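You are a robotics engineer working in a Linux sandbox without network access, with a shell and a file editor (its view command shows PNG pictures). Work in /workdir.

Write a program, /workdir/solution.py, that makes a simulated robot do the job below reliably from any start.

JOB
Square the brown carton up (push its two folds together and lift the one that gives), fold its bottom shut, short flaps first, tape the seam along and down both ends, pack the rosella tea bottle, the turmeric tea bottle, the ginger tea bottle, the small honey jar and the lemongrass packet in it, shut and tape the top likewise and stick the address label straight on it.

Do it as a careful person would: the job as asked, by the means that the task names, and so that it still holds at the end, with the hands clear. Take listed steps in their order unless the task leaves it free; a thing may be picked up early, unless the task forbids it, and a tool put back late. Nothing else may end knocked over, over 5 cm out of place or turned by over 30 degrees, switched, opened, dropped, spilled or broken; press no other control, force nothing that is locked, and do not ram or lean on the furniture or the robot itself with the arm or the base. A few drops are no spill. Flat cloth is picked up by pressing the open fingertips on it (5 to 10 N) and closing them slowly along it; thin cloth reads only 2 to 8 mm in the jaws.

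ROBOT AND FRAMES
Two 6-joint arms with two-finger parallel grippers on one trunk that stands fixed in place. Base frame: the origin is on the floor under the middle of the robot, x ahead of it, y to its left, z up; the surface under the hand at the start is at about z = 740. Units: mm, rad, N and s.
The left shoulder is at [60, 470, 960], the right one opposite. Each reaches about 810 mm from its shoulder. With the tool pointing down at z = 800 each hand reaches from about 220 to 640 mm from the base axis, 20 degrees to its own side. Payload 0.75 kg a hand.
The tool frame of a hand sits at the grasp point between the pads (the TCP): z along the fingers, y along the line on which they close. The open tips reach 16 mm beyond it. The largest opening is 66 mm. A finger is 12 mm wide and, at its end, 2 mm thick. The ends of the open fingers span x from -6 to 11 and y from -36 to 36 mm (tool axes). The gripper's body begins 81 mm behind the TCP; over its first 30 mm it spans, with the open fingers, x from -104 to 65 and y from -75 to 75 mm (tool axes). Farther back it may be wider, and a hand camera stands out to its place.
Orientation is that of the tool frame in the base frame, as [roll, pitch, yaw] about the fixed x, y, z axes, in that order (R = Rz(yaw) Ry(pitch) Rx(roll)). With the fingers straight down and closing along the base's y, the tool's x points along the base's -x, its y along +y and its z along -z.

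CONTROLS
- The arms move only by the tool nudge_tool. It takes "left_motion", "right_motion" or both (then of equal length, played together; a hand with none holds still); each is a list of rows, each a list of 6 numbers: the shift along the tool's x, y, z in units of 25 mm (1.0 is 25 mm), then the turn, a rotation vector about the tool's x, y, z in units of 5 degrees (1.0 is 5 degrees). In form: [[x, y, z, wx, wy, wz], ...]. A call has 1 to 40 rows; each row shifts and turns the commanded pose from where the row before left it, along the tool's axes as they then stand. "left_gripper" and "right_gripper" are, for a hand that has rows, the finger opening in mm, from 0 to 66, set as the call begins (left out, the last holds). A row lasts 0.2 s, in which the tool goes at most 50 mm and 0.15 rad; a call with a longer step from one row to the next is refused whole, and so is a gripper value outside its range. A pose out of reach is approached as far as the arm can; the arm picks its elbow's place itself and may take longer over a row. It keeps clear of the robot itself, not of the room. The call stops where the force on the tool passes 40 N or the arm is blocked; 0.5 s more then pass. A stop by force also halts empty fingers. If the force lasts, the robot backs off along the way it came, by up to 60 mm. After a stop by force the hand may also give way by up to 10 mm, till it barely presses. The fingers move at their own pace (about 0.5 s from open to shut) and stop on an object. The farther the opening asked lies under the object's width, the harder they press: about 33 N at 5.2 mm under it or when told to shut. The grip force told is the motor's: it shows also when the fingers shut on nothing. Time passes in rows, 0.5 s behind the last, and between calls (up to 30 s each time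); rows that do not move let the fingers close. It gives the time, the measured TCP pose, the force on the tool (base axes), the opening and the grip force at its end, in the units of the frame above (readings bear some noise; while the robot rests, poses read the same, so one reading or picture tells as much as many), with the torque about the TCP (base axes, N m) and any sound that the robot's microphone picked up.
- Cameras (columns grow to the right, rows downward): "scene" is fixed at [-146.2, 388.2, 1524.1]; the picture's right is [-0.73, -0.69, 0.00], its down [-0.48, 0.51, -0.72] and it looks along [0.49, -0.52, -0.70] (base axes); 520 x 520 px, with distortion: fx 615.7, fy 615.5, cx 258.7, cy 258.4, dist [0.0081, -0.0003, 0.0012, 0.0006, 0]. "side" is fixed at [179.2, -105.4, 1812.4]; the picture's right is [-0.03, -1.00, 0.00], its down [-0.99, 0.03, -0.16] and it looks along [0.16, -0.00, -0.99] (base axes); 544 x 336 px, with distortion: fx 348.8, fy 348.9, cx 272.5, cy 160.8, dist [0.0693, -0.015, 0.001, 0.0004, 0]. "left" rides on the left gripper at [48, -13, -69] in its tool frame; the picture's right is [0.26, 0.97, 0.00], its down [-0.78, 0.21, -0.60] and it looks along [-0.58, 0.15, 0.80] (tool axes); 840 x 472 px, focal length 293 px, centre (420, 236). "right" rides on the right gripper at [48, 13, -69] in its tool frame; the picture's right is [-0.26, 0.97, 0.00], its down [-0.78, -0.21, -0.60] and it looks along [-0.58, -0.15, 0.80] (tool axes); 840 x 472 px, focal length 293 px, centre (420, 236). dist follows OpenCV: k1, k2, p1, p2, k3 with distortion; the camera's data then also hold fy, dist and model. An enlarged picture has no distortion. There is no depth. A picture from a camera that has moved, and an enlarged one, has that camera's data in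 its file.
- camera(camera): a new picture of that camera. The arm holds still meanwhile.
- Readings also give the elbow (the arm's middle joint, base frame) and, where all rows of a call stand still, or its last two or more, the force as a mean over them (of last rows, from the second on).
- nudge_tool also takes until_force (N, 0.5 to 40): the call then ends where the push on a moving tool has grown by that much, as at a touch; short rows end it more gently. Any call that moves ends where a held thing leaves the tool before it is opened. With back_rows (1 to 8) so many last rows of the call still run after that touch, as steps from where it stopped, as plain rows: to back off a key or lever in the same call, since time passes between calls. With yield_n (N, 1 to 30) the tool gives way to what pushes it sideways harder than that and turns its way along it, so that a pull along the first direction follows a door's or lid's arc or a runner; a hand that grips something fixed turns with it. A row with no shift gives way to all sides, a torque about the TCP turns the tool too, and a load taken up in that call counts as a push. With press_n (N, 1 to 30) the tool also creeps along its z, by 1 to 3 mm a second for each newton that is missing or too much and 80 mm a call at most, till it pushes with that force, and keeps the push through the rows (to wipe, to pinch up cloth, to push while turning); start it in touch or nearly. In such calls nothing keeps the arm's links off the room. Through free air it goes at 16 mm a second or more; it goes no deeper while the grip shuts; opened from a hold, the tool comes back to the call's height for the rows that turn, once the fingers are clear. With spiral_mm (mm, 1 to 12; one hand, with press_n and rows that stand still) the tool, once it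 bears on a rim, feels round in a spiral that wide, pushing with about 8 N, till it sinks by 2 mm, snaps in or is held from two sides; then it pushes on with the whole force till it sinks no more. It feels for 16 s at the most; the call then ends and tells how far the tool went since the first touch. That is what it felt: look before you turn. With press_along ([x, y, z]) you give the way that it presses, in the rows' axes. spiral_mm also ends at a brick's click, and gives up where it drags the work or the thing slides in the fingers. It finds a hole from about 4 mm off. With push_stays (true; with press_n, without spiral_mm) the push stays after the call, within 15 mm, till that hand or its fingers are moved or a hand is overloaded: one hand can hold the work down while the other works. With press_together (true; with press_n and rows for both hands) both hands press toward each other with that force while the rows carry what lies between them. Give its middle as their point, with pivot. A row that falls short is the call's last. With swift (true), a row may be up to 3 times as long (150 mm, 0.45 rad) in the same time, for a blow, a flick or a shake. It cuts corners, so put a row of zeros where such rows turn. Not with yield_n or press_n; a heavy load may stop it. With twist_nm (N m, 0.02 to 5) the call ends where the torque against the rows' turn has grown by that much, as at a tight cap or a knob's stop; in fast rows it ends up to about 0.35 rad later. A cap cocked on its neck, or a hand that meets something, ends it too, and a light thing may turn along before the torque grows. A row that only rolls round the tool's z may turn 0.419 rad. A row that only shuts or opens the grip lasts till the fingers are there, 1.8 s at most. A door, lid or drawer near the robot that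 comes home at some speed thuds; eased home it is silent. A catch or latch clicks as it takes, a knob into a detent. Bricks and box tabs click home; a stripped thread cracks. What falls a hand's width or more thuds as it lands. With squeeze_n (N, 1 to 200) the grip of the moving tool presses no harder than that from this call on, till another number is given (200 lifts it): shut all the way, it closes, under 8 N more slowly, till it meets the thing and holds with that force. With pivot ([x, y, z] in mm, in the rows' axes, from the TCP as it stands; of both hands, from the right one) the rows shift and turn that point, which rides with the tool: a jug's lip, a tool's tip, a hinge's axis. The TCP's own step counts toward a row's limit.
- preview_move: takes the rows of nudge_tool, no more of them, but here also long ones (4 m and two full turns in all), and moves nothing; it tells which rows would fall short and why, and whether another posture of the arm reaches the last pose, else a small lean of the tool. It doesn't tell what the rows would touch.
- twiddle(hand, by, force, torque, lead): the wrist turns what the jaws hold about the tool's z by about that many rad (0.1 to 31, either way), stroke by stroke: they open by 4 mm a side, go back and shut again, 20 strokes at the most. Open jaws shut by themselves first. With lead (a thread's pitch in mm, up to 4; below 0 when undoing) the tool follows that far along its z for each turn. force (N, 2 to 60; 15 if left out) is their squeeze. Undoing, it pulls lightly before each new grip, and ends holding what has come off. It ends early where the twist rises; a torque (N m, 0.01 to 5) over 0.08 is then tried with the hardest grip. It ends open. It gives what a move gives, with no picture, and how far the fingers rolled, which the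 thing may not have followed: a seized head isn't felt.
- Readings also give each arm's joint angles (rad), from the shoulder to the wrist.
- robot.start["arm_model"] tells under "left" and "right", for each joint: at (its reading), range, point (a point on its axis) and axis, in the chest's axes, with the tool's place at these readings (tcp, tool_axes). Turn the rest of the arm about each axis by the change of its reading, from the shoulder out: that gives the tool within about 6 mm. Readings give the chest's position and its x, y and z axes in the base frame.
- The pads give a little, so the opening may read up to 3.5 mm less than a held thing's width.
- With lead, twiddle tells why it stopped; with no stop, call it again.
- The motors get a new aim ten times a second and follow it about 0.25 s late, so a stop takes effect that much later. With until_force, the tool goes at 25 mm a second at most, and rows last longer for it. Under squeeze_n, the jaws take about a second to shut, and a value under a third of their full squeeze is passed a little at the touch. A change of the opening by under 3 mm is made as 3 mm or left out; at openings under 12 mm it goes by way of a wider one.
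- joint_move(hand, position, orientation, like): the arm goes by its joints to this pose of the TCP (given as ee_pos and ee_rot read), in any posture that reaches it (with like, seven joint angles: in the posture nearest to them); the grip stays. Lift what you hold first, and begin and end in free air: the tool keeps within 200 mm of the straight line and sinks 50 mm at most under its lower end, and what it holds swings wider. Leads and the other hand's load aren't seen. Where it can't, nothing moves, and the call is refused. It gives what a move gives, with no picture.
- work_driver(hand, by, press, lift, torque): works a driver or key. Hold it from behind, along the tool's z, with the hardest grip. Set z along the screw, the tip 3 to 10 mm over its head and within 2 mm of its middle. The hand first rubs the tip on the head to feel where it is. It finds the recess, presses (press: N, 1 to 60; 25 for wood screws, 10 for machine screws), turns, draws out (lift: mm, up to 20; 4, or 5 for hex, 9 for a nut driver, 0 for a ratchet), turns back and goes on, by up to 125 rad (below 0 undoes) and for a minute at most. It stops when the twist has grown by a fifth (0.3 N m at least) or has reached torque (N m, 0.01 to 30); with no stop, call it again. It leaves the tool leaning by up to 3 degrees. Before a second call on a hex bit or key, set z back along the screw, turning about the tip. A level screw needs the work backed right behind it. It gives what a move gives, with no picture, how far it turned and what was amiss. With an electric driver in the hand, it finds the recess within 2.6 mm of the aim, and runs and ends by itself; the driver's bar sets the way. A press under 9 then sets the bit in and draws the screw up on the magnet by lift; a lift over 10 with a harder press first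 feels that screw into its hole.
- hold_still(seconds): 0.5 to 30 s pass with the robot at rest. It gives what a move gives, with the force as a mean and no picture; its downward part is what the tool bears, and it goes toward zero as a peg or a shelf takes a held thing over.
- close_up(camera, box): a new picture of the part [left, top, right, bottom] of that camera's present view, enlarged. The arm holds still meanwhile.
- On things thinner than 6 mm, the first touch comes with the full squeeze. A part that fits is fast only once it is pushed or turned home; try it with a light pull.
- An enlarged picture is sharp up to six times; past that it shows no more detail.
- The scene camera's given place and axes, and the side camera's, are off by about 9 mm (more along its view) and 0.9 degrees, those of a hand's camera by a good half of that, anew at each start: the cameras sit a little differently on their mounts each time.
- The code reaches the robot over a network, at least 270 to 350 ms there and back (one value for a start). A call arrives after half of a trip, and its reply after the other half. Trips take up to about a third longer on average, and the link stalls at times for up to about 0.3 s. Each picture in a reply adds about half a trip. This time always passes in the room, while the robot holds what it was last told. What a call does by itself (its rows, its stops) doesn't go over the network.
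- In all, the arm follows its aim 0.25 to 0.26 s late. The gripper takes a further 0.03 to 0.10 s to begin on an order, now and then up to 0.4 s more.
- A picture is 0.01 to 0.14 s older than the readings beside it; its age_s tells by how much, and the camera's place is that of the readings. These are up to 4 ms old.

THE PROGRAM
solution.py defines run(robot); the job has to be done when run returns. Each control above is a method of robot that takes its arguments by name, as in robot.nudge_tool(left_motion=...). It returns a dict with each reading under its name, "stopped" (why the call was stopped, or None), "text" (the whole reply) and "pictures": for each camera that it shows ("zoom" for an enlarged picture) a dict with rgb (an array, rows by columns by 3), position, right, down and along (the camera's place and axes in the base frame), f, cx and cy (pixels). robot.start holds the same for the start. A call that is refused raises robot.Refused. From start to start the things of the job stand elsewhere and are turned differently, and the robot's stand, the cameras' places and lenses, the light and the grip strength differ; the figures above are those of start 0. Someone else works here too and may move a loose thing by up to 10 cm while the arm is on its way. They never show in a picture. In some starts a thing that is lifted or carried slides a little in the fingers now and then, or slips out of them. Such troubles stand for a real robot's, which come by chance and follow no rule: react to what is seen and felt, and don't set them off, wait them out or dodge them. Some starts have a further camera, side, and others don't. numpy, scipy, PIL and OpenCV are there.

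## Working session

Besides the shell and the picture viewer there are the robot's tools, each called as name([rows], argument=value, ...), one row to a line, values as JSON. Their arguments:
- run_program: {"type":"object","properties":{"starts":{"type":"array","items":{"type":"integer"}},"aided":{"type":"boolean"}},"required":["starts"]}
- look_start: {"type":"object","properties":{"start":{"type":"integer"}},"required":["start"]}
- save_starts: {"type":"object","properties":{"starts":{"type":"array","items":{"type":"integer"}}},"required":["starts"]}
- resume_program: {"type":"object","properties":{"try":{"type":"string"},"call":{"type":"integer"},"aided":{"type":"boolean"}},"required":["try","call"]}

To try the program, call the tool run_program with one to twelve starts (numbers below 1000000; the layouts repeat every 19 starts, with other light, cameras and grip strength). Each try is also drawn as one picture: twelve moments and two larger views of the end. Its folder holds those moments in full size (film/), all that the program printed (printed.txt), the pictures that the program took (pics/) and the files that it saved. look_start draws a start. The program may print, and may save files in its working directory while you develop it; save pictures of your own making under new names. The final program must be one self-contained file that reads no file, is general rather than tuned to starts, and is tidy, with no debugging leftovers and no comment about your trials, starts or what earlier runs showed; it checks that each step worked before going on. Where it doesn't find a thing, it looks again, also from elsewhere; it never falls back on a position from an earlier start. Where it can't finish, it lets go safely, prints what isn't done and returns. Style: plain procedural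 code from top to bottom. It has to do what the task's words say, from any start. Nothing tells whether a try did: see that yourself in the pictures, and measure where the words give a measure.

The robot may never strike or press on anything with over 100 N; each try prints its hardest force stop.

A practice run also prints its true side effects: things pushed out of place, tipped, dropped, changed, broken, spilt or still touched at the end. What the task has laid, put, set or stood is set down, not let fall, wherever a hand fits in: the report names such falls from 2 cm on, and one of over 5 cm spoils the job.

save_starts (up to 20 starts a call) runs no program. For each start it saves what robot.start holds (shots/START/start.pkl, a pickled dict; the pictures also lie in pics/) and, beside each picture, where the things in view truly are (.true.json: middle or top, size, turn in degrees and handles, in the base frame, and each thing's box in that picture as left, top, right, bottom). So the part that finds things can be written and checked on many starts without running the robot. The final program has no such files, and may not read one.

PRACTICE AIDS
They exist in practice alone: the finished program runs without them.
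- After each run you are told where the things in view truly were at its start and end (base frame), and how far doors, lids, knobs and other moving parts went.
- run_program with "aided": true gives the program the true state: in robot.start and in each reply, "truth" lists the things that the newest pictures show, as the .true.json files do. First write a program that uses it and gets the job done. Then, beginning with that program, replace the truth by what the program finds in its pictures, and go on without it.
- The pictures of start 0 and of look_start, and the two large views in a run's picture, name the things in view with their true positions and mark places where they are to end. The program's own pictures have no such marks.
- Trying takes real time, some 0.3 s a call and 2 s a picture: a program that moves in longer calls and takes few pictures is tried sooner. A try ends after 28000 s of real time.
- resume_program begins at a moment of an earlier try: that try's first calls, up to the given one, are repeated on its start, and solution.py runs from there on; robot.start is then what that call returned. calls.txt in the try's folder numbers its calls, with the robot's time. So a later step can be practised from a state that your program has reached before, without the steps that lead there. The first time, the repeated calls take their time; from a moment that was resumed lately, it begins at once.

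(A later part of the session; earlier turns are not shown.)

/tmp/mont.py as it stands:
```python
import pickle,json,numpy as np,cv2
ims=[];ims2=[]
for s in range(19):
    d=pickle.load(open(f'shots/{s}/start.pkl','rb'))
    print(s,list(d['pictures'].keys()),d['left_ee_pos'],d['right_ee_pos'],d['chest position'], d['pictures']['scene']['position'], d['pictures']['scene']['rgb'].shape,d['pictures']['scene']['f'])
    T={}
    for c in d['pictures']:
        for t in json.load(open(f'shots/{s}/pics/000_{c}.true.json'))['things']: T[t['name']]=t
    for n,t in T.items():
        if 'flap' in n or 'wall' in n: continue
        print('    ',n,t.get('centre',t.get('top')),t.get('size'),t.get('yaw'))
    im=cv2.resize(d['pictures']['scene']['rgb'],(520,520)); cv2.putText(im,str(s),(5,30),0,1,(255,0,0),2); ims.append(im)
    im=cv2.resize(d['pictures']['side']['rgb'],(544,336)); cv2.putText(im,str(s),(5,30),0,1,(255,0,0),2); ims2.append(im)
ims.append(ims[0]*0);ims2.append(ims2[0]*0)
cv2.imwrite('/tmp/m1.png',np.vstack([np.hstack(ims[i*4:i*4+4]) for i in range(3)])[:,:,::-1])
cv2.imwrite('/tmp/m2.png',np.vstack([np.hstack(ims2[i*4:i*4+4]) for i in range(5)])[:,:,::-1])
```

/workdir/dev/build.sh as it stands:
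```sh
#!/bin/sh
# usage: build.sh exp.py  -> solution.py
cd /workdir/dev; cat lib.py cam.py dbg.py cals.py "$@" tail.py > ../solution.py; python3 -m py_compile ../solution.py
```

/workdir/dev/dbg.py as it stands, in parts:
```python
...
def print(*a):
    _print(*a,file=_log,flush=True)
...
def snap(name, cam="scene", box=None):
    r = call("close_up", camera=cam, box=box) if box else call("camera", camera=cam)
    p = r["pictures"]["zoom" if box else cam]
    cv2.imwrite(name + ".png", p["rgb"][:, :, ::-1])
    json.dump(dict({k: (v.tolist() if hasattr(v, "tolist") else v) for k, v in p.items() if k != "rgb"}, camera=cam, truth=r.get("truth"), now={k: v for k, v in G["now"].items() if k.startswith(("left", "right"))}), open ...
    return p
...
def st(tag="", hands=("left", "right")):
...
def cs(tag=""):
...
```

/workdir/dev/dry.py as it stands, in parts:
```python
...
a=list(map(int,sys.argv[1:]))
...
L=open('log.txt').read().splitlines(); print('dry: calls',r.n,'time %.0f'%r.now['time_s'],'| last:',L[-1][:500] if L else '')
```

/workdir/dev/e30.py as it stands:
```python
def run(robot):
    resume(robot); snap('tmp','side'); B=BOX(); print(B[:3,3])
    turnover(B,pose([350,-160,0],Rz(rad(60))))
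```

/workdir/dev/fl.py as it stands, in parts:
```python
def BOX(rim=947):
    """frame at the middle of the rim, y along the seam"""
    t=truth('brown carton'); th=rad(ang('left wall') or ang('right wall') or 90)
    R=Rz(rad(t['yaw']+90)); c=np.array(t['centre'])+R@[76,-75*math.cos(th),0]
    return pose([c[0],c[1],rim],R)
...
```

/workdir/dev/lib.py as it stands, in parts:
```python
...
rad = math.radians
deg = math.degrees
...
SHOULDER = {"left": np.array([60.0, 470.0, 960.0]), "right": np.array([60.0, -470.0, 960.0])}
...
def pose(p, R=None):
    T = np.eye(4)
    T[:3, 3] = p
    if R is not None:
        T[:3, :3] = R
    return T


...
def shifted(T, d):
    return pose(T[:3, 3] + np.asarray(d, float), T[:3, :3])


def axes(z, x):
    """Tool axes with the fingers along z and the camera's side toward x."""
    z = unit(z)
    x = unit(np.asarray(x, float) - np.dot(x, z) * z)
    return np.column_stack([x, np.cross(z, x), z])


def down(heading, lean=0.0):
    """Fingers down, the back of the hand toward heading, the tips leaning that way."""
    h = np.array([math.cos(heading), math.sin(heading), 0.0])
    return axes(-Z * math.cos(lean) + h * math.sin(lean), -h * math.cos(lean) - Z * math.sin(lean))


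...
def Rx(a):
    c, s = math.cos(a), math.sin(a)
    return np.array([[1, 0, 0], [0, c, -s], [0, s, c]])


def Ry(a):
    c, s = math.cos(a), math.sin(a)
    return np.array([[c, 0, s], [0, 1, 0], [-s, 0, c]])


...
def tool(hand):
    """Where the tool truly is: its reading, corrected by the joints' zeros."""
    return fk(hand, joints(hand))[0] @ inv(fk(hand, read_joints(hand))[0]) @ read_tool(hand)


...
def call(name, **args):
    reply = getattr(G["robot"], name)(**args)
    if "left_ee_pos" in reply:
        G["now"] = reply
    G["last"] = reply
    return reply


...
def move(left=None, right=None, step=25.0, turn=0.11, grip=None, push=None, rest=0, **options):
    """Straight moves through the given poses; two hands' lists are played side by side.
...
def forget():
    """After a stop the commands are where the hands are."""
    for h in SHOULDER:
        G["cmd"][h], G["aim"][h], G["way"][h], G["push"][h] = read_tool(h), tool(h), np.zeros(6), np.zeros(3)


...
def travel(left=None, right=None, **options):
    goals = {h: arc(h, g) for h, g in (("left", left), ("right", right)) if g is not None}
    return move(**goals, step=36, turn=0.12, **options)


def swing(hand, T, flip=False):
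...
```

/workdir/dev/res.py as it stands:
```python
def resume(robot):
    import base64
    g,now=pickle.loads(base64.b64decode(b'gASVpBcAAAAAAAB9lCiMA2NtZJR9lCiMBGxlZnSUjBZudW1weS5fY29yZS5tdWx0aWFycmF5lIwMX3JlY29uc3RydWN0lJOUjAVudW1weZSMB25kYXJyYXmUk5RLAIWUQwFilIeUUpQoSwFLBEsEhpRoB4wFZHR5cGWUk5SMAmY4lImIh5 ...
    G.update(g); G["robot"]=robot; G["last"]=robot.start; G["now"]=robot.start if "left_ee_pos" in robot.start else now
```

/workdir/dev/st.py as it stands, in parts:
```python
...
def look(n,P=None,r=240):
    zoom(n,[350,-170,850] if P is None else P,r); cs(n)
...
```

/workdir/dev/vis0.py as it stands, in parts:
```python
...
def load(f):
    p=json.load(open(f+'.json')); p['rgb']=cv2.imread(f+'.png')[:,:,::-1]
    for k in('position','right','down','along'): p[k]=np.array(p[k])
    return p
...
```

resume_program(try="054_start14", call=187, aided=true)

```text
start 14: the program ran to its end; ended at 435 s after 23 calls; force stops 2, the hardest at 43 N; side effects: none; picture: runs/055_start14/film.png
truly, at the start (base frame, mm): brown carton middle [363.0, -75.0, 742.0], turned -90.0 degrees; rosella tea bottle middle [421.0, 278.0, 795.0], turned 113.0 degrees; brown carton inside top [303.0, -75.0, 818.0], turned -90.0 degrees; turmeric tea bottle middle [247.0, 180.0, 795.0], turned -92.0 degrees; ginger tea bottle middle [251.0, 255.0, 795.0], turned -106.0 degrees; small honey jar middle [316.0, 140.0, 772.0], turned 88.0 degrees; lemongrass packet middle [334.0, 259.0, 770.0], turned 87.0 degrees; address label middle [478.0, 175.0, 815.0], turned -90.0 degrees; brown carton left wall middle [363.0, -40.0, 748.0], turned to 2.0 degrees (shut 90.0, open 0.0); brown carton left bottom flap middle [263.0, -40.0, 748.0], turned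 to 0.0 degrees (shut 90.0, open 0.0); brown carton front bottom flap middle [259.0, -75.0, 742.0], turned to 0.0 degrees (shut 90.0, open 0.0); brown carton left top flap middle [463.0, -40.0, 748.0], turned to 0.0 degrees (shut 90.0, open 0.0); brown carton front top flap middle [467.0, -75.0, 742.0], turned to 0.0 degrees (shut 90.0, open 0.0); brown carton back wall middle [363.0, -225.0, 751.0], turned to 178.0 degrees (shut 90.0, open 0.0); brown carton back bottom flap middle [259.0, -225.0, 751.0], turned to 0.0 degrees (shut 90.0, open 0.0); brown carton back top flap middle [467.0, -225.0, 751.0], turned to 0.0 degrees (shut 90.0, open 0.0)
truly, at the end (base frame, mm): brown carton middle [288.0, -210.0, 881.0], turned -31.0 degrees; rosella tea bottle middle [421.0, 278.0, 795.0], turned 113.0 degrees; brown carton inside top [327.0, -144.0, 941.0], turned -31.0 degrees; turmeric tea bottle middle [247.0, 180.0, 795.0], turned -92.0 degrees; ginger tea bottle middle [251.0, 255.0, 795.0], turned -106.0 degrees; small honey jar middle [316.0, 140.0, 772.0], turned 88.0 degrees; lemongrass packet middle [334.0, 259.0, 770.0], turned 87.0 degrees; address label middle [478.0, 175.0, 815.0], turned -90.0 degrees; brown carton back bottom flap middle [352.0, -114.0, 947.0], turned to 90.3 degrees (shut 90.0, open 0.0); brown carton front bottom flap middle [307.0, -177.0, 947.0], turned to 90.2 degrees (shut 90.0, open 0.0); brown carton back wall middle [372.0, -81.0, 881.0], turned to 92.6 degrees (shut 90.0, open 0.0); brown carton right bottom flap middle [394.0, -182.0, 942.0], turned to 91.8 degrees (shut 90.0, open 0.0); brown carton left bottom flap middle [266.0, -109.0, 943.0], turned to 91.0 degrees (shut 90.0, open 0.0); brown carton right wall middle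 [426.0, -202.0, 881.0], turned to 87.4 degrees (shut 90.0, open 0.0); brown carton left wall middle [234.0, -88.0, 881.0], turned to 87.4 degrees (shut 90.0, open 0.0); brown carton front top flap middle [288.0, -210.0, 778.0], turned to 0.1 degrees (shut 90.0, open 0.0)
truly, parts that move: brown carton left wall turns from 90 (shut) to 0 (open) degrees: 2 at the start, 2 to 87.4 on the way, 87.4 at the end; brown carton left bottom flap turns from 90 (shut) to 0 (open) degrees: 0 at the start, 0 to 91.1 on the way, 91 at the end; brown carton front bottom flap turns from 90 (shut) to 0 (open) degrees: 0 at the start, 0 to 90.3 on the way, 90.2 at the end; brown carton left top flap turns from 90 (shut) to 0 (open) degrees: 0 at the start, 0 to 0 on the way, -0 at the end; brown carton front top flap turns from 90 (shut) to 0 (open) degrees: 0 at the start, -1.4 to 1.4 on the way, 0.1 at the end; brown carton back wall turns from 90 (shut) to 0 (open) degrees: 178 at the start, 92.6 to 178 on the way, 92.6 at the end; brown carton back bottom flap turns from 90 (shut) to 0 (open) degrees: 0 at the start, 0 to 90.4 on the way, 90.3 at the end; brown carton back top flap turns from 90 (shut) to 0 (open) degrees: 0 at the start, -0.2 to 9.2 on the way, 1.1 at the end
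```

```bash
cd /workdir/dev; ./log | cut -c1-220; ./mont.py -c 4 -w 400 'z*'
```

```text
## /workdir/runs/055_start14
[336.3 -124. 947.]
0 t=400 |l [398 -18 869] e=[0.2 -0.4 -0.7] F=[2 -1 2] g=0 |r [271 -233 866] e=[1. -0.8 -0.] F=[0 0 4] g=66
0 t=402 |l [382 -44 868] e=[1.8 1.8 -1.6] F=[-4 7 3] g=0 |r [286 -205 863] e=[-2.5 -1.7 -3.1] F=[-4 -4 1] g=66
0 t=404 |l [384 -45 867] e=[4.6 2.1 -2.9] F=[-1 13 2] g=0 |r [287 -205 862] e=[-1.8 -1.9 -4.1] F=[-7 -8 -2] g=66
z1 C=[293 -185 881] -32.1/90 bb=90.4 bt=-0.1 fb=90.3 ft=1.2 lb=91.1 lw=87.4 rb=92.3
0 t=408 |l [396 -77 935] e=[5.9 4.5 -1.1] F=[-3 16 0] g=0 |r [304 -240 931] e=[-1. 0.3 -0.9] F=[-4 -4 -4] g=66
z2 C=[282 -205 881] -29.1/90 bb=90.3 bt=-0.1 fb=90.3 ft=1.1 lb=91.1 rb=92.2 rw=87.4
60 t=413 |l [390 -80 934] e=[-0.1 1.5 -1.8] F=[-3 14 0] g=0 |r [312 -247 927] e=[8.4 -5.3 2.1] F=[0 -8 7] g=65
z3_0 C=[282 -216 881] -22.1/89 bb=90.3 bt=-0.1 fb=90.3 ft=-1.4 lb=91.1 rb=92.1 rw=87.4
120 t=418 |l [391 -79 934] e=[1.3 2.1 -1.8] F=[-3 14 1] g=0 |r [300 -240 929] e=[1.2 -3.6 -1.2] F=[-2 -8 -7] g=66
z3_60 C=[272 -203 887] -31.1/91 bb=90.3 bt=0.1 fb=90.2 ft=-1.4 lb=91.1 rb=92 rw=87.4
180 t=423 |l [402 -72 934] e=[12.2 9.2 -2.2] F=[-2 18 0] g=0 |r [311 -233 958] e=[4.2 6.2 23.4] F=[-20 -11 25] g=64
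z3_120 C=[287 -199 882] -30.1/90 bb=90.3 bt=9.2 fb=90.2 lb=91.1 lw=87.4 rb=91.8 rw=87.4
180 t=424 |l [405 -69 915] e=[0. 0. 0.] F=[0 1 -4] g=0 |r [311 -230 952] e=[0. 0. 0.] F=[0 0 -4] g=66 STOP stopped in row 3 (right hand): the force on the tool passed its limit at 43 N (the reading
180 t=427 |l [421 -66 910] e=[0. 0. 0.] F=[1 0 -1] g=0 |r [320 -222 947] e=[0. 0. 0.] F=[4 0 -2] g=66 STOP stopped in row 11 (right hand): the force on the tool passed its limit at 40 N (the readin
z4 C=[304 -195 881] -25.1/90 bb=90.3 bt=1.5 fb=90.2 ft=-1 lb=91.1 rb=91.8 rw=87.4
180 t=430 |l [400 -78 856] e=[10.2 3.3 15.8] F=[0 3 2] g=0 |r [312 -240 845] e=[4.8 -0.8 5.9] F=[-2 -2 4] g=66
180 t=432 |l [410 -54 857] e=[2.6 -3.3 17.7] F=[9 -10 -5] g=0 |r [295 -267 845] e=[5.3 1.9 6.2] F=[3 1 -6] g=66
180 t=435 |l [419 -28 1018] e=[-0.9 1.1 18.6] F=[0 -1 -5] g=0 |r [279 -291 1004] e=[1.7 -0.6 5.6] F=[0 2 -2] g=66
z5 C=[293 -211 881] -30.1/90 bb=90.3 fb=90.2 ft=0.1 lb=91 lw=87.4 rb=91.8 rw=87.4
['/workdir/runs/055_start14'] 7
```

View /tmp/a.png

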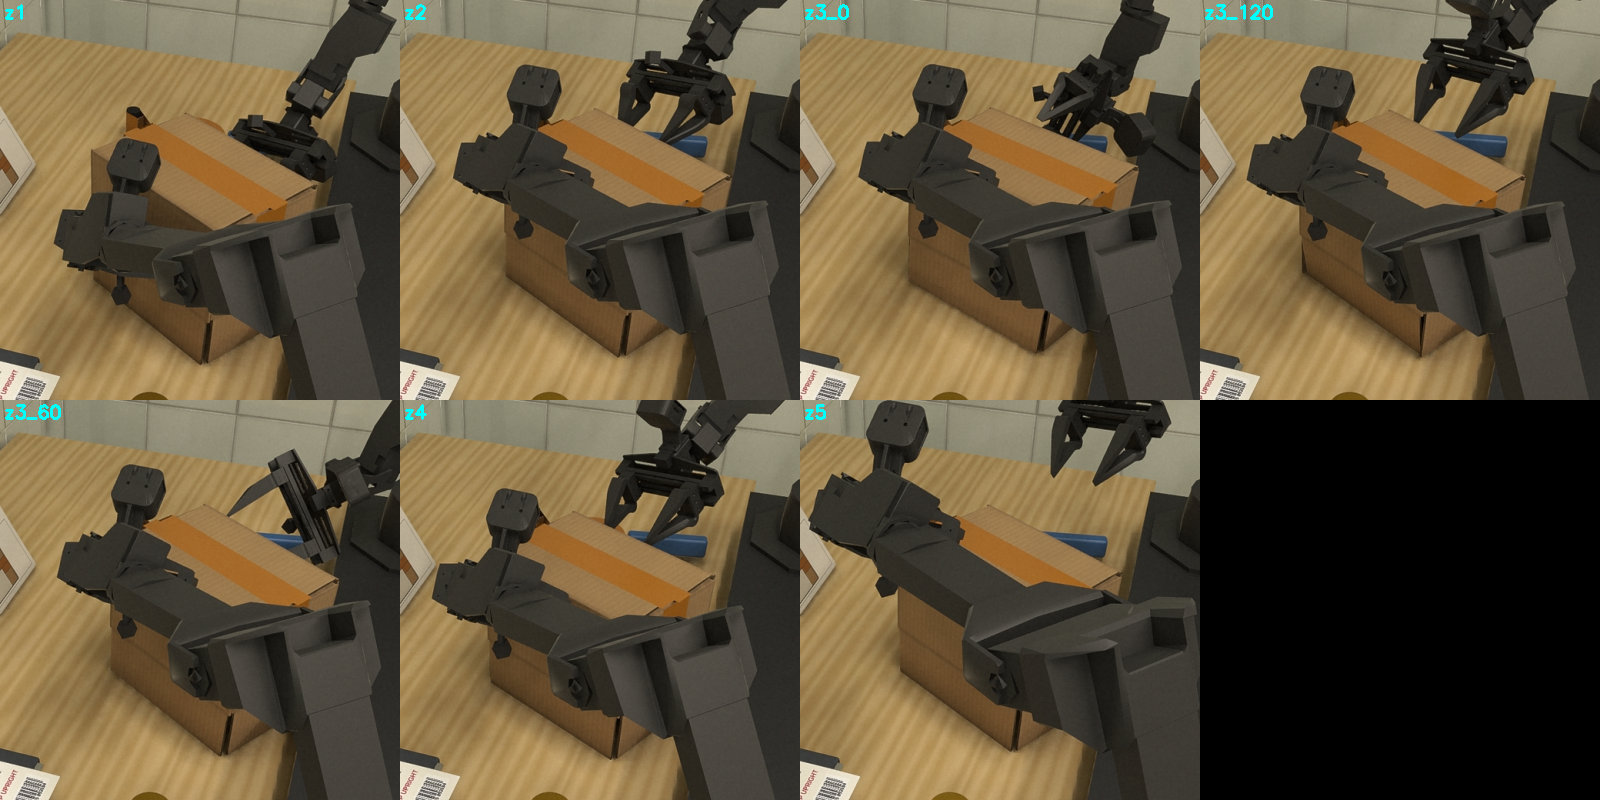

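```bash
cd /workdir/dev; cat e16.py e17.py e18.py e19.py e20.py e21.py | cut -c1-260; for r in 38 39 40 41; do ./log $r | cut -c1-170 | tail -22; done
```

```text
def run(robot):
    begin(robot); cached(14); start2(); C=CF()
    T=tip(at(C,[-30,0,0]),755,down(rad(-60),rad(25))); travel(left=shifted(T,[0,0,60]),grip=66); d=touch('left',T,3); print('left touch',d)
    mv('left',shifted(T,[0,0,d]),push=[0,0,-20],rest=3); st('pin')
    for lean,g in ((0,66),(32,66),(-25,66),(32,0)):
        R=down(rad(0),rad(lean)); T=pose(at(C,[170,20,11])-R@[-6*np.sign(lean),0,16],R)
        travel(right=shifted(T,[0,0,40]),grip=g); d=touch('right',T,3); print('lean',lean,'touch',d)
        T=shifted(T,[0,0,d]); mv('right',T,push=[0,0,-10],rest=3); st('press',['right'])
        u=unit(np.cross(Z,T[:3,3]-SHOULDER['right']))
        for k in (10,20,30,40):
            mv('right',shifted(T,-u*k),push=[0,0,-10],step=4); p=tool('right')[:3,3]-T[:3,3]; print('  ',k,'moved',round(-p@u,1),'F',force('right')@u,force('right')[2],truth('brown carton')['centre'])
        rel('right',[0,0,30])
def clamp(c,yaw,phi,inc,off,half,skew):
    B=Rz(yaw)@Ry(phi); out={}
    for h,s in HANDS:
        R=B@Ry(skew)@down(-s*math.pi/2,math.pi/2-inc)
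        out[h]=pose(c+B@(np.array(off)+[0,s*half,0])-R@[-6,0,16],R)
    return out
def run(robot):
    resume(robot); cached(14); call('hold_still',seconds=0.5); st('start'); cs()
    t=truth('brown carton'); yaw=rad(t['yaw']+90); th=rad(ang('left wall') or 90)
    off=np.array([-10,0,20.]); inc=rad(32); F=6; sk=0
    c=np.array(t['centre'])+Rz(yaw)@[0,-95*math.cos(th),75]
    a=clamp(c,yaw,0,inc,off,140,sk)
    travel(**{h:shifted(T,[0,0,110]) for h,T in a.items()},grip=66)
    move(**a); move(**clamp(c,yaw,0,inc,off,116,sk),step=8); st('near'); cs()
    for k,(half,f) in enumerate(((113,0),(111,0),(109,0),(107,0))):
        move(**clamp(c,yaw,0,inc,off,half,sk),step=1); st(half); cs(); snap(f'l{k}','left'); snap(f'r{k}','right'); cs()
def walls(tag):
    d=truth(); print(tag,*[f"{n[13:14]}={d[n]['centre'].round().astype(int)}" for n in ('brown carton left wall','brown carton right wall','brown carton back wall') if n in d],d['brown carton']['centre'].round(),d['brown carton']['yaw'],d['brown carton']['tilt
def run(robot):
    resume(robot); call('hold_still',seconds=0.5); st('start'); walls('')
    for k in range(6):
        move(**{h:shifted(G['aim'][h],[0,0,5]) for h in SHOULDER},step=2.5); st(k); walls('')
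    call('hold_still',seconds=3); walls('held'); look('z1'); snap('l','left'); snap('r','right')
def walls(tag):
    d=truth(); print(tag,*[f"{n[13:14]}={d[n]['centre'].round().astype(int)}" for n in ('brown carton left wall','brown carton right wall','brown carton back wall') if n in d],d['brown carton']['centre'].round(),d['brown carton']['yaw'],d['brown carton']['tilt
def clamp(c,yaw,phi,inc,off,half,skew):
    B=Rz(yaw)@Ry(phi); out={}
    for h,s in HANDS:
        R=B@Ry(skew)@down(-s*math.pi/2,math.pi/2-inc)@Rz(math.pi)
        out[h]=pose(c+B@(np.array(off)+[0,s*half,0])-R@[6,0,15.3],R)
    return out
def run(robot):
    resume(robot); cached(14); call('hold_still',seconds=0.5)
    t=truth('brown carton'); yaw=rad(t['yaw']+90); th=rad(ang('left wall') or 90)
    off=np.array([0,0,45.]); inc=rad(25); sk=0
    c=np.array(t['centre'])+Rz(yaw)@[0,-120*math.cos(th),75]
    a=clamp(c,yaw,0,inc,off,140,sk)
    rel('left',[0,20,130]); rel('right',[0,-30,40])
    for h in a: swing(h,shifted(a[h],[0,0,110]))
    move(**a,grip=0); move(**clamp(c,yaw,0,inc,off,116,sk),step=8); st('near'); walls('')
    move(**clamp(c,yaw,0,inc,off,112,sk),step=2); st('touch'); walls('')
    for F in (2,4):
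        move(**clamp(c,yaw,0,inc,off,112,sk),push=squeezing(yaw,F),rest=4); st(F); walls('')
    look('z1')
    for k in range(1,5):
        move(**clamp(c+[0,0,8*k],yaw,0,inc,off,112,sk),push=squeezing(yaw,F),step=3); st(k); walls('')
    look('z2')
def run(robot):
    begin(robot); cached(14); start2(); rel('left',[0,100,50])
    for name,P,F in (('short wall',(-20,0),3),('short wall',(-20,0),8),('long wall',(150,0),3),('long wall',(150,0),8),('short flap',(-20,100),8),('long flap',(150,100),8)):
        C=CF(); R=down(rad(50),rad(15)); T=pose(at(C,[*P,10])-R@[6,0,15.3],R)
        travel(right=shifted(T,[0,0,40]),grip=0); d=touch('right',T,3)
        T=shifted(T,[0,0,d]); mv('right',T,push=[0,0,-F],rest=3); print(name,F,'touch',round(d,1))
        u=unit(np.cross(Z,T[:3,3]-SHOULDER['right'])); loc=at(inv(C),T[:3,3])
        for k in (15,30):
            mv('right',shifted(T,-u*k),push=[0,0,-F],step=4); p=tool('right')[:3,3]-T[:3,3]; print('  ',k,'tip',round(-p@u,1),'card',round(-(at(CF(),loc)-T[:3,3])@u,1),'F',round(force('right')@u,1),force('right')[2])
        rel('right',[0,0,30])
def walls(tag):
    d=truth(); print(tag,*[f"{n[13:14]}={d[n]['centre'].round().astype(int)}" for n in ('brown carton left wall','brown carton right wall','brown carton back wall') if n in d],d['brown carton']['centre'].round(),d['brown carton']['yaw'],d['brown carton']['tilt
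def clamp(c,yaw,phi,inc,off,half,skew):
    B=Rz(yaw)@Ry(phi); out={}
    for h,s in HANDS:
        R=B@Ry(skew)@down(-s*math.pi/2,math.pi/2-inc)
        out[h]=pose(c+B@(np.array(off)+[0,s*half,0])-R@[-2,0,15.3],R)
    return out
def run(robot):
    resume(robot); cached(14); call('hold_still',seconds=0.5)
    rel('left',[0,20,60]); C=CF(); walls('T1')
    R=down(rad(30)); T=tip(at(C,[13,0,0]),897,R); travel(right=shifted(T,[0,0,40]),grip=0); d=touch('right',T,2); print(d); T=shifted(T,[0,0,d])
    mv('right',T,push=[0,0,-6],rest=2); st('press',['right']); walls('')
    for k in (15,30): mv('right',shifted(T,[-k,0,0]),push=[0,0,-6],step=4); st(k,['right']); walls('')
    rel('right',[0,0,40]); walls('T2')
    def cl(half,dx=0,dy=0,dz=0):
        return clamp(c+[dx,dy,dz],yaw,0,rad(32),[0,0,0],half,0)
    t=truth('brown carton'); yaw=rad(t['yaw']+90); c=np.array(t['centre'])+Rz(yaw)@[0,-75*math.cos(rad(ang('left wall'))),75]
    travel(right=cl(140,dz=110)['right'],grip=66); mv('right',cl(140)['right']); mv('right',cl(113)['right'],step=6); st('near',['right']); walls('')
    for k in (1,2): mv('right',cl(113,8*k,20*k)['right'],step=3); st(k,['right']); walls('')
    mv('right',cl(140,16,40)['right']); walls('T4')
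    t=truth('brown carton'); yaw=rad(t['yaw']+90); c=np.array(t['centre'])+Rz(yaw)@[0,-75*math.cos(rad(ang('left wall'))),75]
    travel(left=cl(140,dz=110)['left'],grip=66); move(**cl(140)); move(**cl(116),step=8); move(**cl(112),step=2); move(**cl(112),push=squeezing(yaw,3),rest=3); st('clamp'); walls('')
    for k in (1,2,3): move(**cl(112,8*k),push=squeezing(yaw,3),step=3); st(k); walls('')
## /workdir/runs/038_start14
start t=79 |l [371 -84 839] e=[5.3 3.6 -1.3] F=[-2 6 2] g=66 |r [353 -339 840] e=[1.1 -4.4 -0.3] F=[2 -3 -3] g=66
 l=[375 -98 819] r=[363 -322 818] b=[368 -218 895] [369. -204. 742.] -93.2 0 84.5
0 t=80 |l [372 -85 845] e=[5.8 3.2 -0.7] F=[2 0 -7] g=66 |r [352 -339 843] e=[0.5 -4.1 -1.9] F=[2 -4 -6] g=66
 l=[375 -98 819] r=[363 -322 818] b=[368 -216 895] [369. -202. 742.] -93.2 0 84.5
1 t=81 |l [373 -84 852] e=[6.9 3.5 1.3] F=[4 -4 -6] g=66 |r [352 -338 848] e=[-0.3 -3.5 -2.5] F=[2 -2 -6] g=66
 l=[375 -97 819] r=[363 -321 818] b=[368 -216 895] [369. -202. 742.] -93.2 0 84.4
2 t=82 |l [372 -84 856] e=[6.3 3.7 0.4] F=[4 -4 -5] g=66 |r [352 -338 854] e=[-0.3 -3.5 -1.8] F=[3 -4 -6] g=66
 l=[375 -96 819] r=[364 -320 818] b=[368 -216 895] [369. -200. 742.] -93.2 0 84.4
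3 t=84 |l [371 -84 859] e=[5.6 4. -0.9] F=[2 0 -5] g=66 |r [351 -338 858] e=[-1.1 -3.2 -1.9] F=[1 -2 -6] g=66
 l=[375 -95 819] r=[364 -319 818] b=[368 -214 895] [369. -200. 742.] -93.2 0 84.4
4 t=85 |l [372 -84 866] e=[6.2 3.6 0.5] F=[4 -1 -5] g=66 |r [351 -338 863] e=[-1. -3.4 -2.6] F=[1 -3 -5] g=66
 l=[375 -95 819] r=[364 -319 818] b=[370 -214 895] [370. -200. 742.] -93.2 0 84.3
5 t=86 |l [372 -84 870] e=[6. 4.2 -0.4] F=[1 2 -5] g=66 |r [351 -338 869] e=[-0.9 -3.2 -1.7] F=[2 -4 -7] g=66
 l=[375 -94 819] r=[364 -318 818] b=[368 -214 895] [369. -200. 742.] -93.2 0 84.3
held l=[375 -94 819] r=[364 -318 818] b=[370 -214 895] [369. -200. 742.] -93.2 0 84.3
z1 C=[369 -199 742] -93.2/0 bb=0.1 lw=84.3 rw=84.3
## /workdir/runs/039_start14
near t=74 |l [374 -81 862] e=[-1.7 0.7 -0.6] F=[-5 8 3] g=0 |r [361 -347 864] e=[-0.5 -0.8 0.7] F=[5 -2 -5] g=0
 l=[376 -98 819] r=[362 -322 818] b=[368 -216 895] [369. -204. 742.] -93.2 0 84.9
touch t=76 |l [379 -84 860] e=[2.8 2.4 -2.5] F=[-4 8 4] g=0 |r [363 -345 863] e=[1.4 -3. 0.3] F=[2 -3 -4] g=0
 l=[376 -97 819] r=[362 -321 818] b=[368 -216 895] [369. -202. 742.] -93.2 0 84.8
2 t=78 |l [380 -83 861] e=[4.2 2.5 -2.5] F=[-3 7 3] g=0 |r [362 -345 863] e=[0.6 -2.7 0.1] F=[0 -4 -2] g=0
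 l=[376 -97 819] r=[362 -321 818] b=[368 -216 895] [369. -202. 742.] -93.2 0 84.8
4 t=80 |l [380 -84 861] e=[4.4 2.3 -2.2] F=[0 6 2] g=0 |r [362 -345 863] e=[0.6 -2.7 0.1] F=[-2 -6 -3] g=0
 l=[376 -97 819] r=[362 -321 818] b=[368 -216 895] [369. -202. 742.] -93.2 0 84.8
z1 C=[369 -202 742] -93.2/0 bt=0.1 lw=84.8 rw=84.8
1 t=82 |l [381 -84 874] e=[5.2 1.5 3.] F=[6 -2 -5] g=0 |r [362 -345 869] e=[0.6 -2.7 -1.9] F=[5 -6 -6] g=0
 l=[376 -97 819] r=[362 -321 821] b=[368 -216 896] [369. -202. 743.] -93.2 1 84.2
2 t=84 |l [380 -84 880] e=[4.5 1.5 1.3] F=[5 -1 -5] g=0 |r [362 -345 877] e=[0.7 -2.6 -1.7] F=[4 -6 -6] g=0
 l=[376 -97 819] r=[362 -321 822] b=[368 -214 897] [369. -202. 744.] -93.2 1 84.1
3 t=85 |l [380 -84 889] e=[3.8 1.8 1.5] F=[3 0 -5] g=0 |r [362 -345 885] e=[0.4 -2.2 -2.] F=[2 -5 -6] g=0
 l=[376 -91 818] r=[365 -315 820] b=[370 -214 895] [370. -192. 743.] -93.2 1 81.1
4 t=87 |l [373 -88 892] e=[-3.3 -2.1 -2.6] F=[1 2 -6] g=0 |r [359 -341 894] e=[-2.5 1.8 -0.9] F=[0 -2 -5] g=0
 l=[369 -92 822] r=[360 -313 855] b=[364 -217 914] [366. -188. 763.] -92.2 9 70.0
z2 C=[366 -187 763] -92.2/9 bt=0.1 lw=70 rw=70
## /workdir/runs/040_start14
short wall 3 touch -0.6
 15 tip 9.1 card 2.8 F 1.7 -0.4
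 30 tip 22.9 card 6.1 F 1.8 8.7
short wall 8 touch -0.2
 15 tip 1.2 card 2.6 F 3.4 4.4
 30 tip 10.0 card 9.5 F 5.5 15.9
long wall 3 touch 0.2
 15 tip 13.4 card 3.6 F 1.5 3.0
 30 tip 24.7 card 12.0 F 2.9 6.0
long wall 8 touch 0.4
 15 tip 2.8 card 3.4 F 6.2 14.1
 30 tip 13.9 card 13.9 F 7.5 14.7
short flap 8 touch -0.7
 15 tip 7.7 card 8.8 F 1.5 10.4
 30 tip 15.0 card 14.8 F 3.4 12.6
long flap 8 touch -0.2
 15 tip 3.2 card -0.8 F 2.8 14.0
 30 tip 8.1 card 4.1 F 6.6 13.7
press t=72 |r [368 -216 912] e=[-1. 0.7 -0.] F=[4 3 3] g=0
 l=[376 -98 819] r=[362 -322 818] b=[368 -216 895] [369. -204. 742.] -93.2 0 85.0
15 t=74 |r [356 -222 912] e=[2.7 -5. -0.4] F=[7 3 4] g=0
 l=[369 -100 818] r=[352 -324 818] b=[360 -222 894] [361. -203. 742.] -94.2 0 82.3
30 t=75 |r [342 -221 911] e=[3.2 -4.4 -1.2] F=[8 3 4] g=0
 l=[357 -99 818] r=[340 -322 817] b=[348 -222 894] [349. -198. 742.] -94.2 0 80.9
T2 l=[357 -99 818] r=[340 -322 817] b=[348 -222 894] [349. -198. 742.] -94.2 0 80.9
near t=86 |r [340 -337 824] e=[0.7 -0.6 0.8] F=[4 -1 -5] g=66
 l=[359 -97 816] r=[344 -320 815] b=[350 -229 890] [353. -188. 742.] -93.2 0 74.0
1 t=89 |r [346 -318 822] e=[-1.5 -1.6 -1.3] F=[-4 -1 4] g=66
 l=[360 -79 816] r=[346 -302 815] b=[351 -210 890] [354. -170. 742.] -93.2 0 74.4
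2 t=91 |r [354 -298 822] e=[-0.8 -1.4 -1.5] F=[-4 -2 4] g=66
 l=[361 -58 817] r=[348 -281 816] b=[353 -189 890] [356. -150. 742.] -94.2 0 74.9
T4 l=[361 -58 817] r=[348 -281 816] b=[353 -189 890] [356. -150. 742.] -94.2 0 74.9
clamp t=101 |l [363 -42 821] e=[0.1 1. -2.3] F=[-3 7 4] g=66 |r [345 -296 822] e=[0.6 -1.3 -1.1] F=[-2 -3 3] g=66
 l=[361 -58 816] r=[348 -281 819] b=[353 -189 892] [356. -150. 744.] -93.2 1 73.6
1 t=102 |l [369 -44 824] e=[-2.7 -0.7 0.5] F=[-6 9 4] g=66 |r [352 -296 822] e=[-1.3 -0.7 -1.] F=[-4 -2 3] g=66
 l=[361 -59 816] r=[346 -281 825] b=[353 -190 894] [356. -150. 746.] -94.2 2 71.7
2 t=104 |l [376 -45 823] e=[-2.9 -1.9 0.] F=[-6 9 3] g=66 |r [359 -295 823] e=[-2.2 -0.3 -0.7] F=[-4 -2 2] g=66
 l=[361 -59 816] r=[346 -282 829] b=[352 -191 896] [356. -150. 749.] -94.2 4 69.9
3 t=106 |l [383 -45 824] e=[-4.5 -1.6 0.2] F=[-7 8 4] g=66 |r [367 -295 823] e=[-2.1 -0.2 -0.2] F=[-4 -2 3] g=66
 l=[361 -59 816] r=[346 -281 831] b=[352 -191 898] [356. -149. 750.] -94.2 4 69.6
```

```bash
cd /workdir/dev; cat > e31.py <<'E'
def run(robot):
    resume(robot); snap('tmp','side'); B=BOX()
    def hands(C,back,inc,incl):
        R=Rx(rad(12))@Ry(rad(inc))@axes(X,Z); L=down(rad(205 if incl>20 else 190),rad(90-incl))
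        return dict(right=C@pose(np.array([-78.5-back,0,0])-R@[2,0,15],R),left=C@pose(np.array([78.5+back,0,0])-L@[2,0,15],L))
    C=shifted(B,[0,0,-70]); a=hands(C,45,35,38)
    swing('right',shifted(a['right'],[0,0,90]),True); travel(left=shifted(a['left'],[0,0,100]),grip=0)
    for inc,incl,F in ((35,38,12),(35,38,18),(8,8,7),(8,8,14),(8,8,0)):
        snap('tmp','side'); C=shifted(BOX(),[0,0,-70]); f=C[:3,0]*F; P={'left':-f,'right':f}
        move(**hands(C,25,inc,incl),grip={'right':66}); move(**hands(C,1,inc,incl),step=8)
        if F:
            move(**hands(C,0,inc,incl),push=P,rest=4); st(f'{inc} {F}')
            move(**hands(shifted(C,[0,0,25]),0,inc,incl),push=P,step=5); st('lift'); look(f'z{inc}_{F}',B[:3,3])
            call('hold_still',seconds=3); snap('tmp','side'); cs('held')
            move(**hands(C,0,inc,incl),push=P,step=5); move(**hands(C,0,inc,incl),rest=3)
        else:
            k=dict(press_n=10,press_together=True); z=[[0]*6]*8
            r=call('nudge_tool',left_motion=z,right_motion=z,**k); print(r['text'][:300]); forget(); st('together')
            u={h+'_motion':[list(tool(h)[2,:3]*0.2)+[0,0,0]]*5 for h in SHOULDER}
            r=call('nudge_tool',**u,**k); forget(); st('lift'); look('zt',B[:3,3])
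            u={h+'_motion':[list(-tool(h)[2,:3]*0.2)+[0,0,0]]*5 for h in SHOULDER}
            r=call('nudge_tool',**u,**k); forget()
        move(**hands(C,25,inc,incl),step=8)
E
./build.sh common.py sq.py st.py fl.py gun.py res.py e31.py && ./dry.py 54 14 187; tail -3 /tmp/dry/log.txt | cut -c1-300
```

```text
dry: calls 18 time 427 | last: ['raise Trouble(f"the {h} hand cannot reach {np.round(poses[h][-1][:3, 3])}")', '<run_path>.Trouble: the right hand cannot reach [ 273. -225.  877.]'] (6, [0.57, 0.36, 2.86, -0.48, -1.42, -2.96], [0.58, 0.48, 2.85, -0.45, -1.6, -3.01])
z35_18 C=[ 293 -186  881] -32.1/90 bb=90.4 bt=-0.2 fb=90.3 ft=1.4 lb=91.1 lw=87.4 rb=92.3 rw=87.4
held C=[ 293 -186  881] -32.1/90 bb=90.4 bt=-0.2 fb=90.3 ft=1.4 lb=91.1 lw=87.4 rb=92.3 rw=87.4
['raise Trouble(f"the {h} hand cannot reach {np.round(poses[h][-1][:3, 3])}")', '<run_path>.Trouble: the right hand cannot reach [ 273. -225.  877.]'] (6, [0.57, 0.36, 2.86, -0.48, -1.42, -2.96], [0.58, 0.48, 2.85, -0.45, -1.6, -3.01])
```

```bash
cd /workdir/dev; sed -i 's/R=Rx(rad(12))@Ry(rad(inc))@axes(X,Z)/R=Ry(rad(inc))@axes(X,-Z)/' e31.py; ./build.sh common.py sq.py st.py fl.py gun.py res.py e31.py && ./dry.py 54 14 187; tail -1 /tmp/dry/log.txt | cut -c1-300
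```

```text
dry: calls 37 time 466 | last: ["KeyError: 'text'"] None
["KeyError: 'text'"] None
```

resume_program(try="054_start14", call=187, aided=true)

```text
start 14: the program ran to its end; ended at 482 s after 56 calls; force stops 0; side effects: order carton is still touched; order carton back is still touched; picture: runs/056_start14/film.png
truly, at the start (base frame, mm): brown carton middle [363.0, -75.0, 742.0], turned -90.0 degrees; rosella tea bottle middle [421.0, 278.0, 795.0], turned 113.0 degrees; brown carton inside top [303.0, -75.0, 818.0], turned -90.0 degrees; turmeric tea bottle middle [247.0, 180.0, 795.0], turned -92.0 degrees; ginger tea bottle middle [251.0, 255.0, 795.0], turned -106.0 degrees; small honey jar middle [316.0, 140.0, 772.0], turned 88.0 degrees; lemongrass packet middle [334.0, 259.0, 770.0], turned 87.0 degrees; address label middle [478.0, 175.0, 815.0], turned -90.0 degrees; brown carton left wall middle [363.0, -40.0, 748.0], turned to 2.0 degrees (shut 90.0, open 0.0); brown carton left bottom flap middle [263.0, -40.0, 748.0], turned to 0.0 degrees (shut 90.0, open 0.0); brown carton front bottom flap middle [259.0, -75.0, 742.0], turned to 0.0 degrees (shut 90.0, open 0.0); brown carton left top flap middle [463.0, -40.0, 748.0], turned to 0.0 degrees (shut 90.0, open 0.0); brown carton front top flap middle [467.0, -75.0, 742.0], turned to 0.0 degrees (shut 90.0, open 0.0); brown carton back wall middle [363.0, -225.0, 751.0], turned to 178.0 degrees (shut 90.0, open 0.0); brown carton back bottom flap middle [259.0, -225.0, 751.0], turned to 0.0 degrees (shut 90.0, open 0.0); brown carton back top flap middle [467.0, -225.0, 751.0], turned to 0.0 degrees (shut 90.0, open 0.0)
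truly, at the end (base frame, mm): brown carton middle [279.0, -192.0, 881.0], turned -29.0 degrees; rosella tea bottle middle [421.0, 278.0, 795.0], turned 113.0 degrees; brown carton inside top [316.0, -125.0, 941.0], turned -29.0 degrees; turmeric tea bottle middle [247.0, 180.0, 795.0], turned -92.0 degrees; ginger tea bottle middle [251.0, 255.0, 795.0], turned -106.0 degrees; small honey jar middle [316.0, 140.0, 772.0], turned 88.0 degrees; lemongrass packet middle [334.0, 259.0, 770.0], turned 87.0 degrees; address label middle [478.0, 175.0, 815.0], turned -90.0 degrees; brown carton back wall middle [359.0, -61.0, 881.0], turned to 92.6 degrees (shut 90.0, open 0.0); brown carton back bottom flap middle [340.0, -95.0, 947.0], turned to 90.2 degrees (shut 90.0, open 0.0); brown carton front bottom flap middle [297.0, -159.0, 947.0], turned to 90.1 degrees (shut 90.0, open 0.0); brown carton front top flap middle [278.0, -193.0, 778.0], turned to -0.5 degrees (shut 90.0, open 0.0); brown carton back top flap middle [359.0, -61.0, 778.0], turned to -0.6 degrees (shut 90.0, open 0.0); brown carton right bottom flap middle [384.0, -161.0, 942.0], turned to 92.0 degrees (shut 90.0, open 0.0); brown carton left bottom flap middle [254.0, -92.0, 943.0], turned to 90.9 degrees (shut 90.0, open 0.0); brown carton right wall middle [417.0, -181.0, 881.0], turned to 87.4 degrees (shut 90.0, open 0.0)
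truly, parts that move: brown carton left wall turns from 90 (shut) to 0 (open) degrees: 2 at the start, 2 to 87.4 on the way, 87.4 at the end; brown carton left bottom flap turns from 90 (shut) to 0 (open) degrees: 0 at the start, 0 to 91.1 on the way, 90.9 at the end; brown carton front bottom flap turns from 90 (shut) to 0 (open) degrees: 0 at the start, 0 to 90.3 on the way, 90.1 at the end; brown carton left top flap turns from 90 (shut) to 0 (open) degrees: 0 at the start, 0 to 0 on the way, 0 at the end; brown carton front top flap turns from 90 (shut) to 0 (open) degrees: 0 at the start, -1.1 to 1.4 on the way, -0.5 at the end; brown carton back wall turns from 90 (shut) to 0 (open) degrees: 178 at the start, 92.6 to 178 on the way, 92.6 at the end; brown carton back bottom flap turns from 90 (shut) to 0 (open) degrees: 0 at the start, 0 to 90.4 on the way, 90.2 at the end; brown carton back top flap turns from 90 (shut) to 0 (open) degrees: 0 at the start, -0.6 to 0.5 on the way, -0.6 at the end
```

```bash
cd /workdir/dev; ./log | cut -c1-200 | sed 's/ bb=.*//'
```

```text
## /workdir/runs/056_start14
35 12 t=403 |l [383 -46 886] e=[4. 1. -1.9] F=[0 19 1] g=0 |r [287 -202 885] e=[-1.2 -1.7 -2.1] F=[-9 -15 0] g=66
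lift t=405 |l [382 -46 912] e=[2.8 1.5 -1.1] F=[8 12 -6] g=0 |r [286 -201 908] e=[-2.7 -1.1 -3.8] F=[-8 -12 -6] g=66
z35_12 C=[293 -187 881] -31.1/90
held C=[293 -187 881] -31.1/90
35 18 t=421 |l [382 -45 885] e=[0. 0. 0.] F=[-1 1 1] g=0 |r [288 -202 886] e=[0. 0. 0.] F=[-1 1 0] g=66 STOP stopped in row 5 (left hand): the arm was blocked (hand on something outside); the command
lift t=423 |l [385 -44 922] e=[0. 0. 0.] F=[1 0 2] g=0 |r [289 -201 902] e=[0. 0. 0.] F=[-1 0 3] g=66 STOP stopped in row 5 (left hand): the arm was blocked (hand on something outside); the command
z35_18 C=[295 -186 881] -31.1/90
held C=[295 -186 881] -31.1/90
8 7 t=440 |l [391 -42 896] e=[7.7 -0.7 15.] F=[-1 15 4] g=0 |r [292 -202 888] e=[3.3 -0.4 6.5] F=[-7 -9 0] g=66
lift t=442 |l [390 -41 925] e=[7.4 0.3 19.3] F=[14 1 -6] g=0 |r [293 -201 910] e=[3.9 0.9 4.2] F=[-2 -6 -12] g=66
z8_7 C=[298 -184 906] -31.1/88
held C=[298 -184 906] -31.1/88
8 14 t=457 |l [392 -43 896] e=[6.8 -1.3 15.2] F=[4 15 2] g=0 |r [293 -203 887] e=[2.2 -1.1 5.9] F=[-9 -14 -6] g=66
lift t=459 |l [392 -42 929] e=[7.1 -0.6 22.7] F=[18 8 -4] g=0 |r [294 -201 909] e=[3.4 0.6 3.1] F=[-5 -12 -13] g=66
z8_14 C=[301 -185 904] -31.1/86
held C=[301 -185 904] -31.1/86
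time_s: 475.4
left_ee_pos: [380.8, -46.3, 881.6]
left_ee_rot: [2.869, 1.368, 0.878]
left_contact_force: [-5.4, 15.4, 4.6]
left_mean force: [-5.9, 12.74, 4.15]
left_moment: [-0.1, 0.05, -0.2]
left_finger_gap: 0.0
left_grasp_force: 26.1
left_joint angles: [0.7, 0.934, 0.0, 1.241, 1.566, 1.227, -2.201]
together t=475 |l [409 -40 896] e=[0. 0. 0.] F=[-5 15 5] g=0 |r [304 -197 887] e=[0. 0. 0.] F=[-6 -11 -3] g=66
lift t=477 |l [416 -39 899] e=[0. 0. 0.] F=[6 8 -6] g=0 |r [307 -194 907] e=[0. 0. 0.] F=[-6 -13 -8] g=66
zt C=[314 -177 900] -35.1/95
```

```bash
cd /workdir/dev
python3 - <<'E'
import pickle
for r in ('055','056'):
  for x in pickle.load(open(f'../runs/{r}_start14/rec.pkl','rb')):
    if x['reply'].get('stopped'): print(x['reply']['stopped'])
E
cat > tn.py <<'E'
def roll_hand(C,phi,back=0):
    """right hand with both open tips on the -x wall; C frame on the axis (x along it)"""
    phi=-phi-rad(45)
    R=Rx(phi)@Ry(rad(10)*math.cos(phi))@axes(X,Z)
    return C@pose(np.array([-78.5-back,0,0])-R@[2,0,15],R)
def pivot_hand(C,back=0):
    R=down(rad(205),rad(52))
    return C@pose(np.array([78.5+back,0,10])-R@[2,0,15],R)
def turnover(B,W,d=92,F=8):
    C=shifted(B,[0,0,-d]); f=B[:3,0]*F
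    def go(ws,back=0,f=np.zeros(3),**k):
        move(left=[pivot_hand(c,back) for c,p in ws],right=[roll_hand(c,p,back) for c,p in ws],push={'left':-f,'right':f},**k); st(f'{deg(ws[-1][1]):.0f}'); 
    swing('right',shifted(roll_hand(C,0,25),[0,0,120]),True)
    travel(left=shifted(pivot_hand(C,40),[0,0,100]),grip=0)
    go([(C,0)],20,grip={'right':66}); go([(C,0)],1,step=8); go([(C,0)],0,f,rest=4); look('z1',B[:3,3])
    U=pose([*W[:2,3],925],W[:3,:3]); f=W[:3,0]*F
    go([(shifted(C,[0,0,30]),0),(U,0)],0,f,step=12); look('z2',B[:3,3])
    for a in (0,60,120):
        go([(U,rad(a+10*k)) for k in range(1,7)],0,f,turn=0.08); look(f'z3_{a:03d}',B[:3,3])
    E=pose([*W[:2,3],740+d+1],W[:3,:3])
    go([(shifted(E,[0,0,15]),math.pi)],0,f,step=15); go([(E,math.pi)],0,f,step=5); look('z4',B[:3,3])
    go([(E,math.pi)],0,rest=3); go([(E,math.pi)],20,step=8); go([(shifted(E,[0,0,180]),math.pi)],35); look('z5',B[:3,3])
E
./build.sh common.py sq.py st.py fl.py gun.py tn.py res.py e30.py && ./dry.py 54 14 187
```

```text
stopped in row 3 (right hand): the force on the tool passed its limit at 43 N (the readings are from after the stop); the commanded pose is now the measured one
stopped in row 11 (right hand): the force on the tool passed its limit at 40 N (the readings are from after the stop); the commanded pose is now the measured one
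stopped in row 5 (left hand): the arm was blocked (hand on something outside); the commanded pose is now the measured one
stopped in row 5 (left hand): the arm was blocked (hand on something outside); the commanded pose is now the measured one
stopped in row 5 (left hand): the arm was blocked (hand on something outside); the commanded pose is now the measured one
dry: calls 2 time 394 | last: ["go([(C,0)],20,grip={'right':66}); go([(C,0)],1,step=8); go([(C,0)],0,f,rest=4); look('z1',B[:3,3])", "move(left=[pivot_hand(c,back) for c,p in ws],right=[roll_hand(c,p,back) for c,p in ws],push={'left':-f,'right':f},**k); st(f'{deg(ws[-1][1]):.0f}');", 'raise Trouble(f"the {h} hand cannot reach {np.round(poses[h][-1][:3, 3])}")', '<run_path>.Trouble: the right hand cannot reach [ 276. -220.  855.]'] (5, [0.76, 0.54, 2.85, -0.17, -1.73, 2.31], [0.76, 0.69, 2.81, -0.17, -1.84, 2.29])
```

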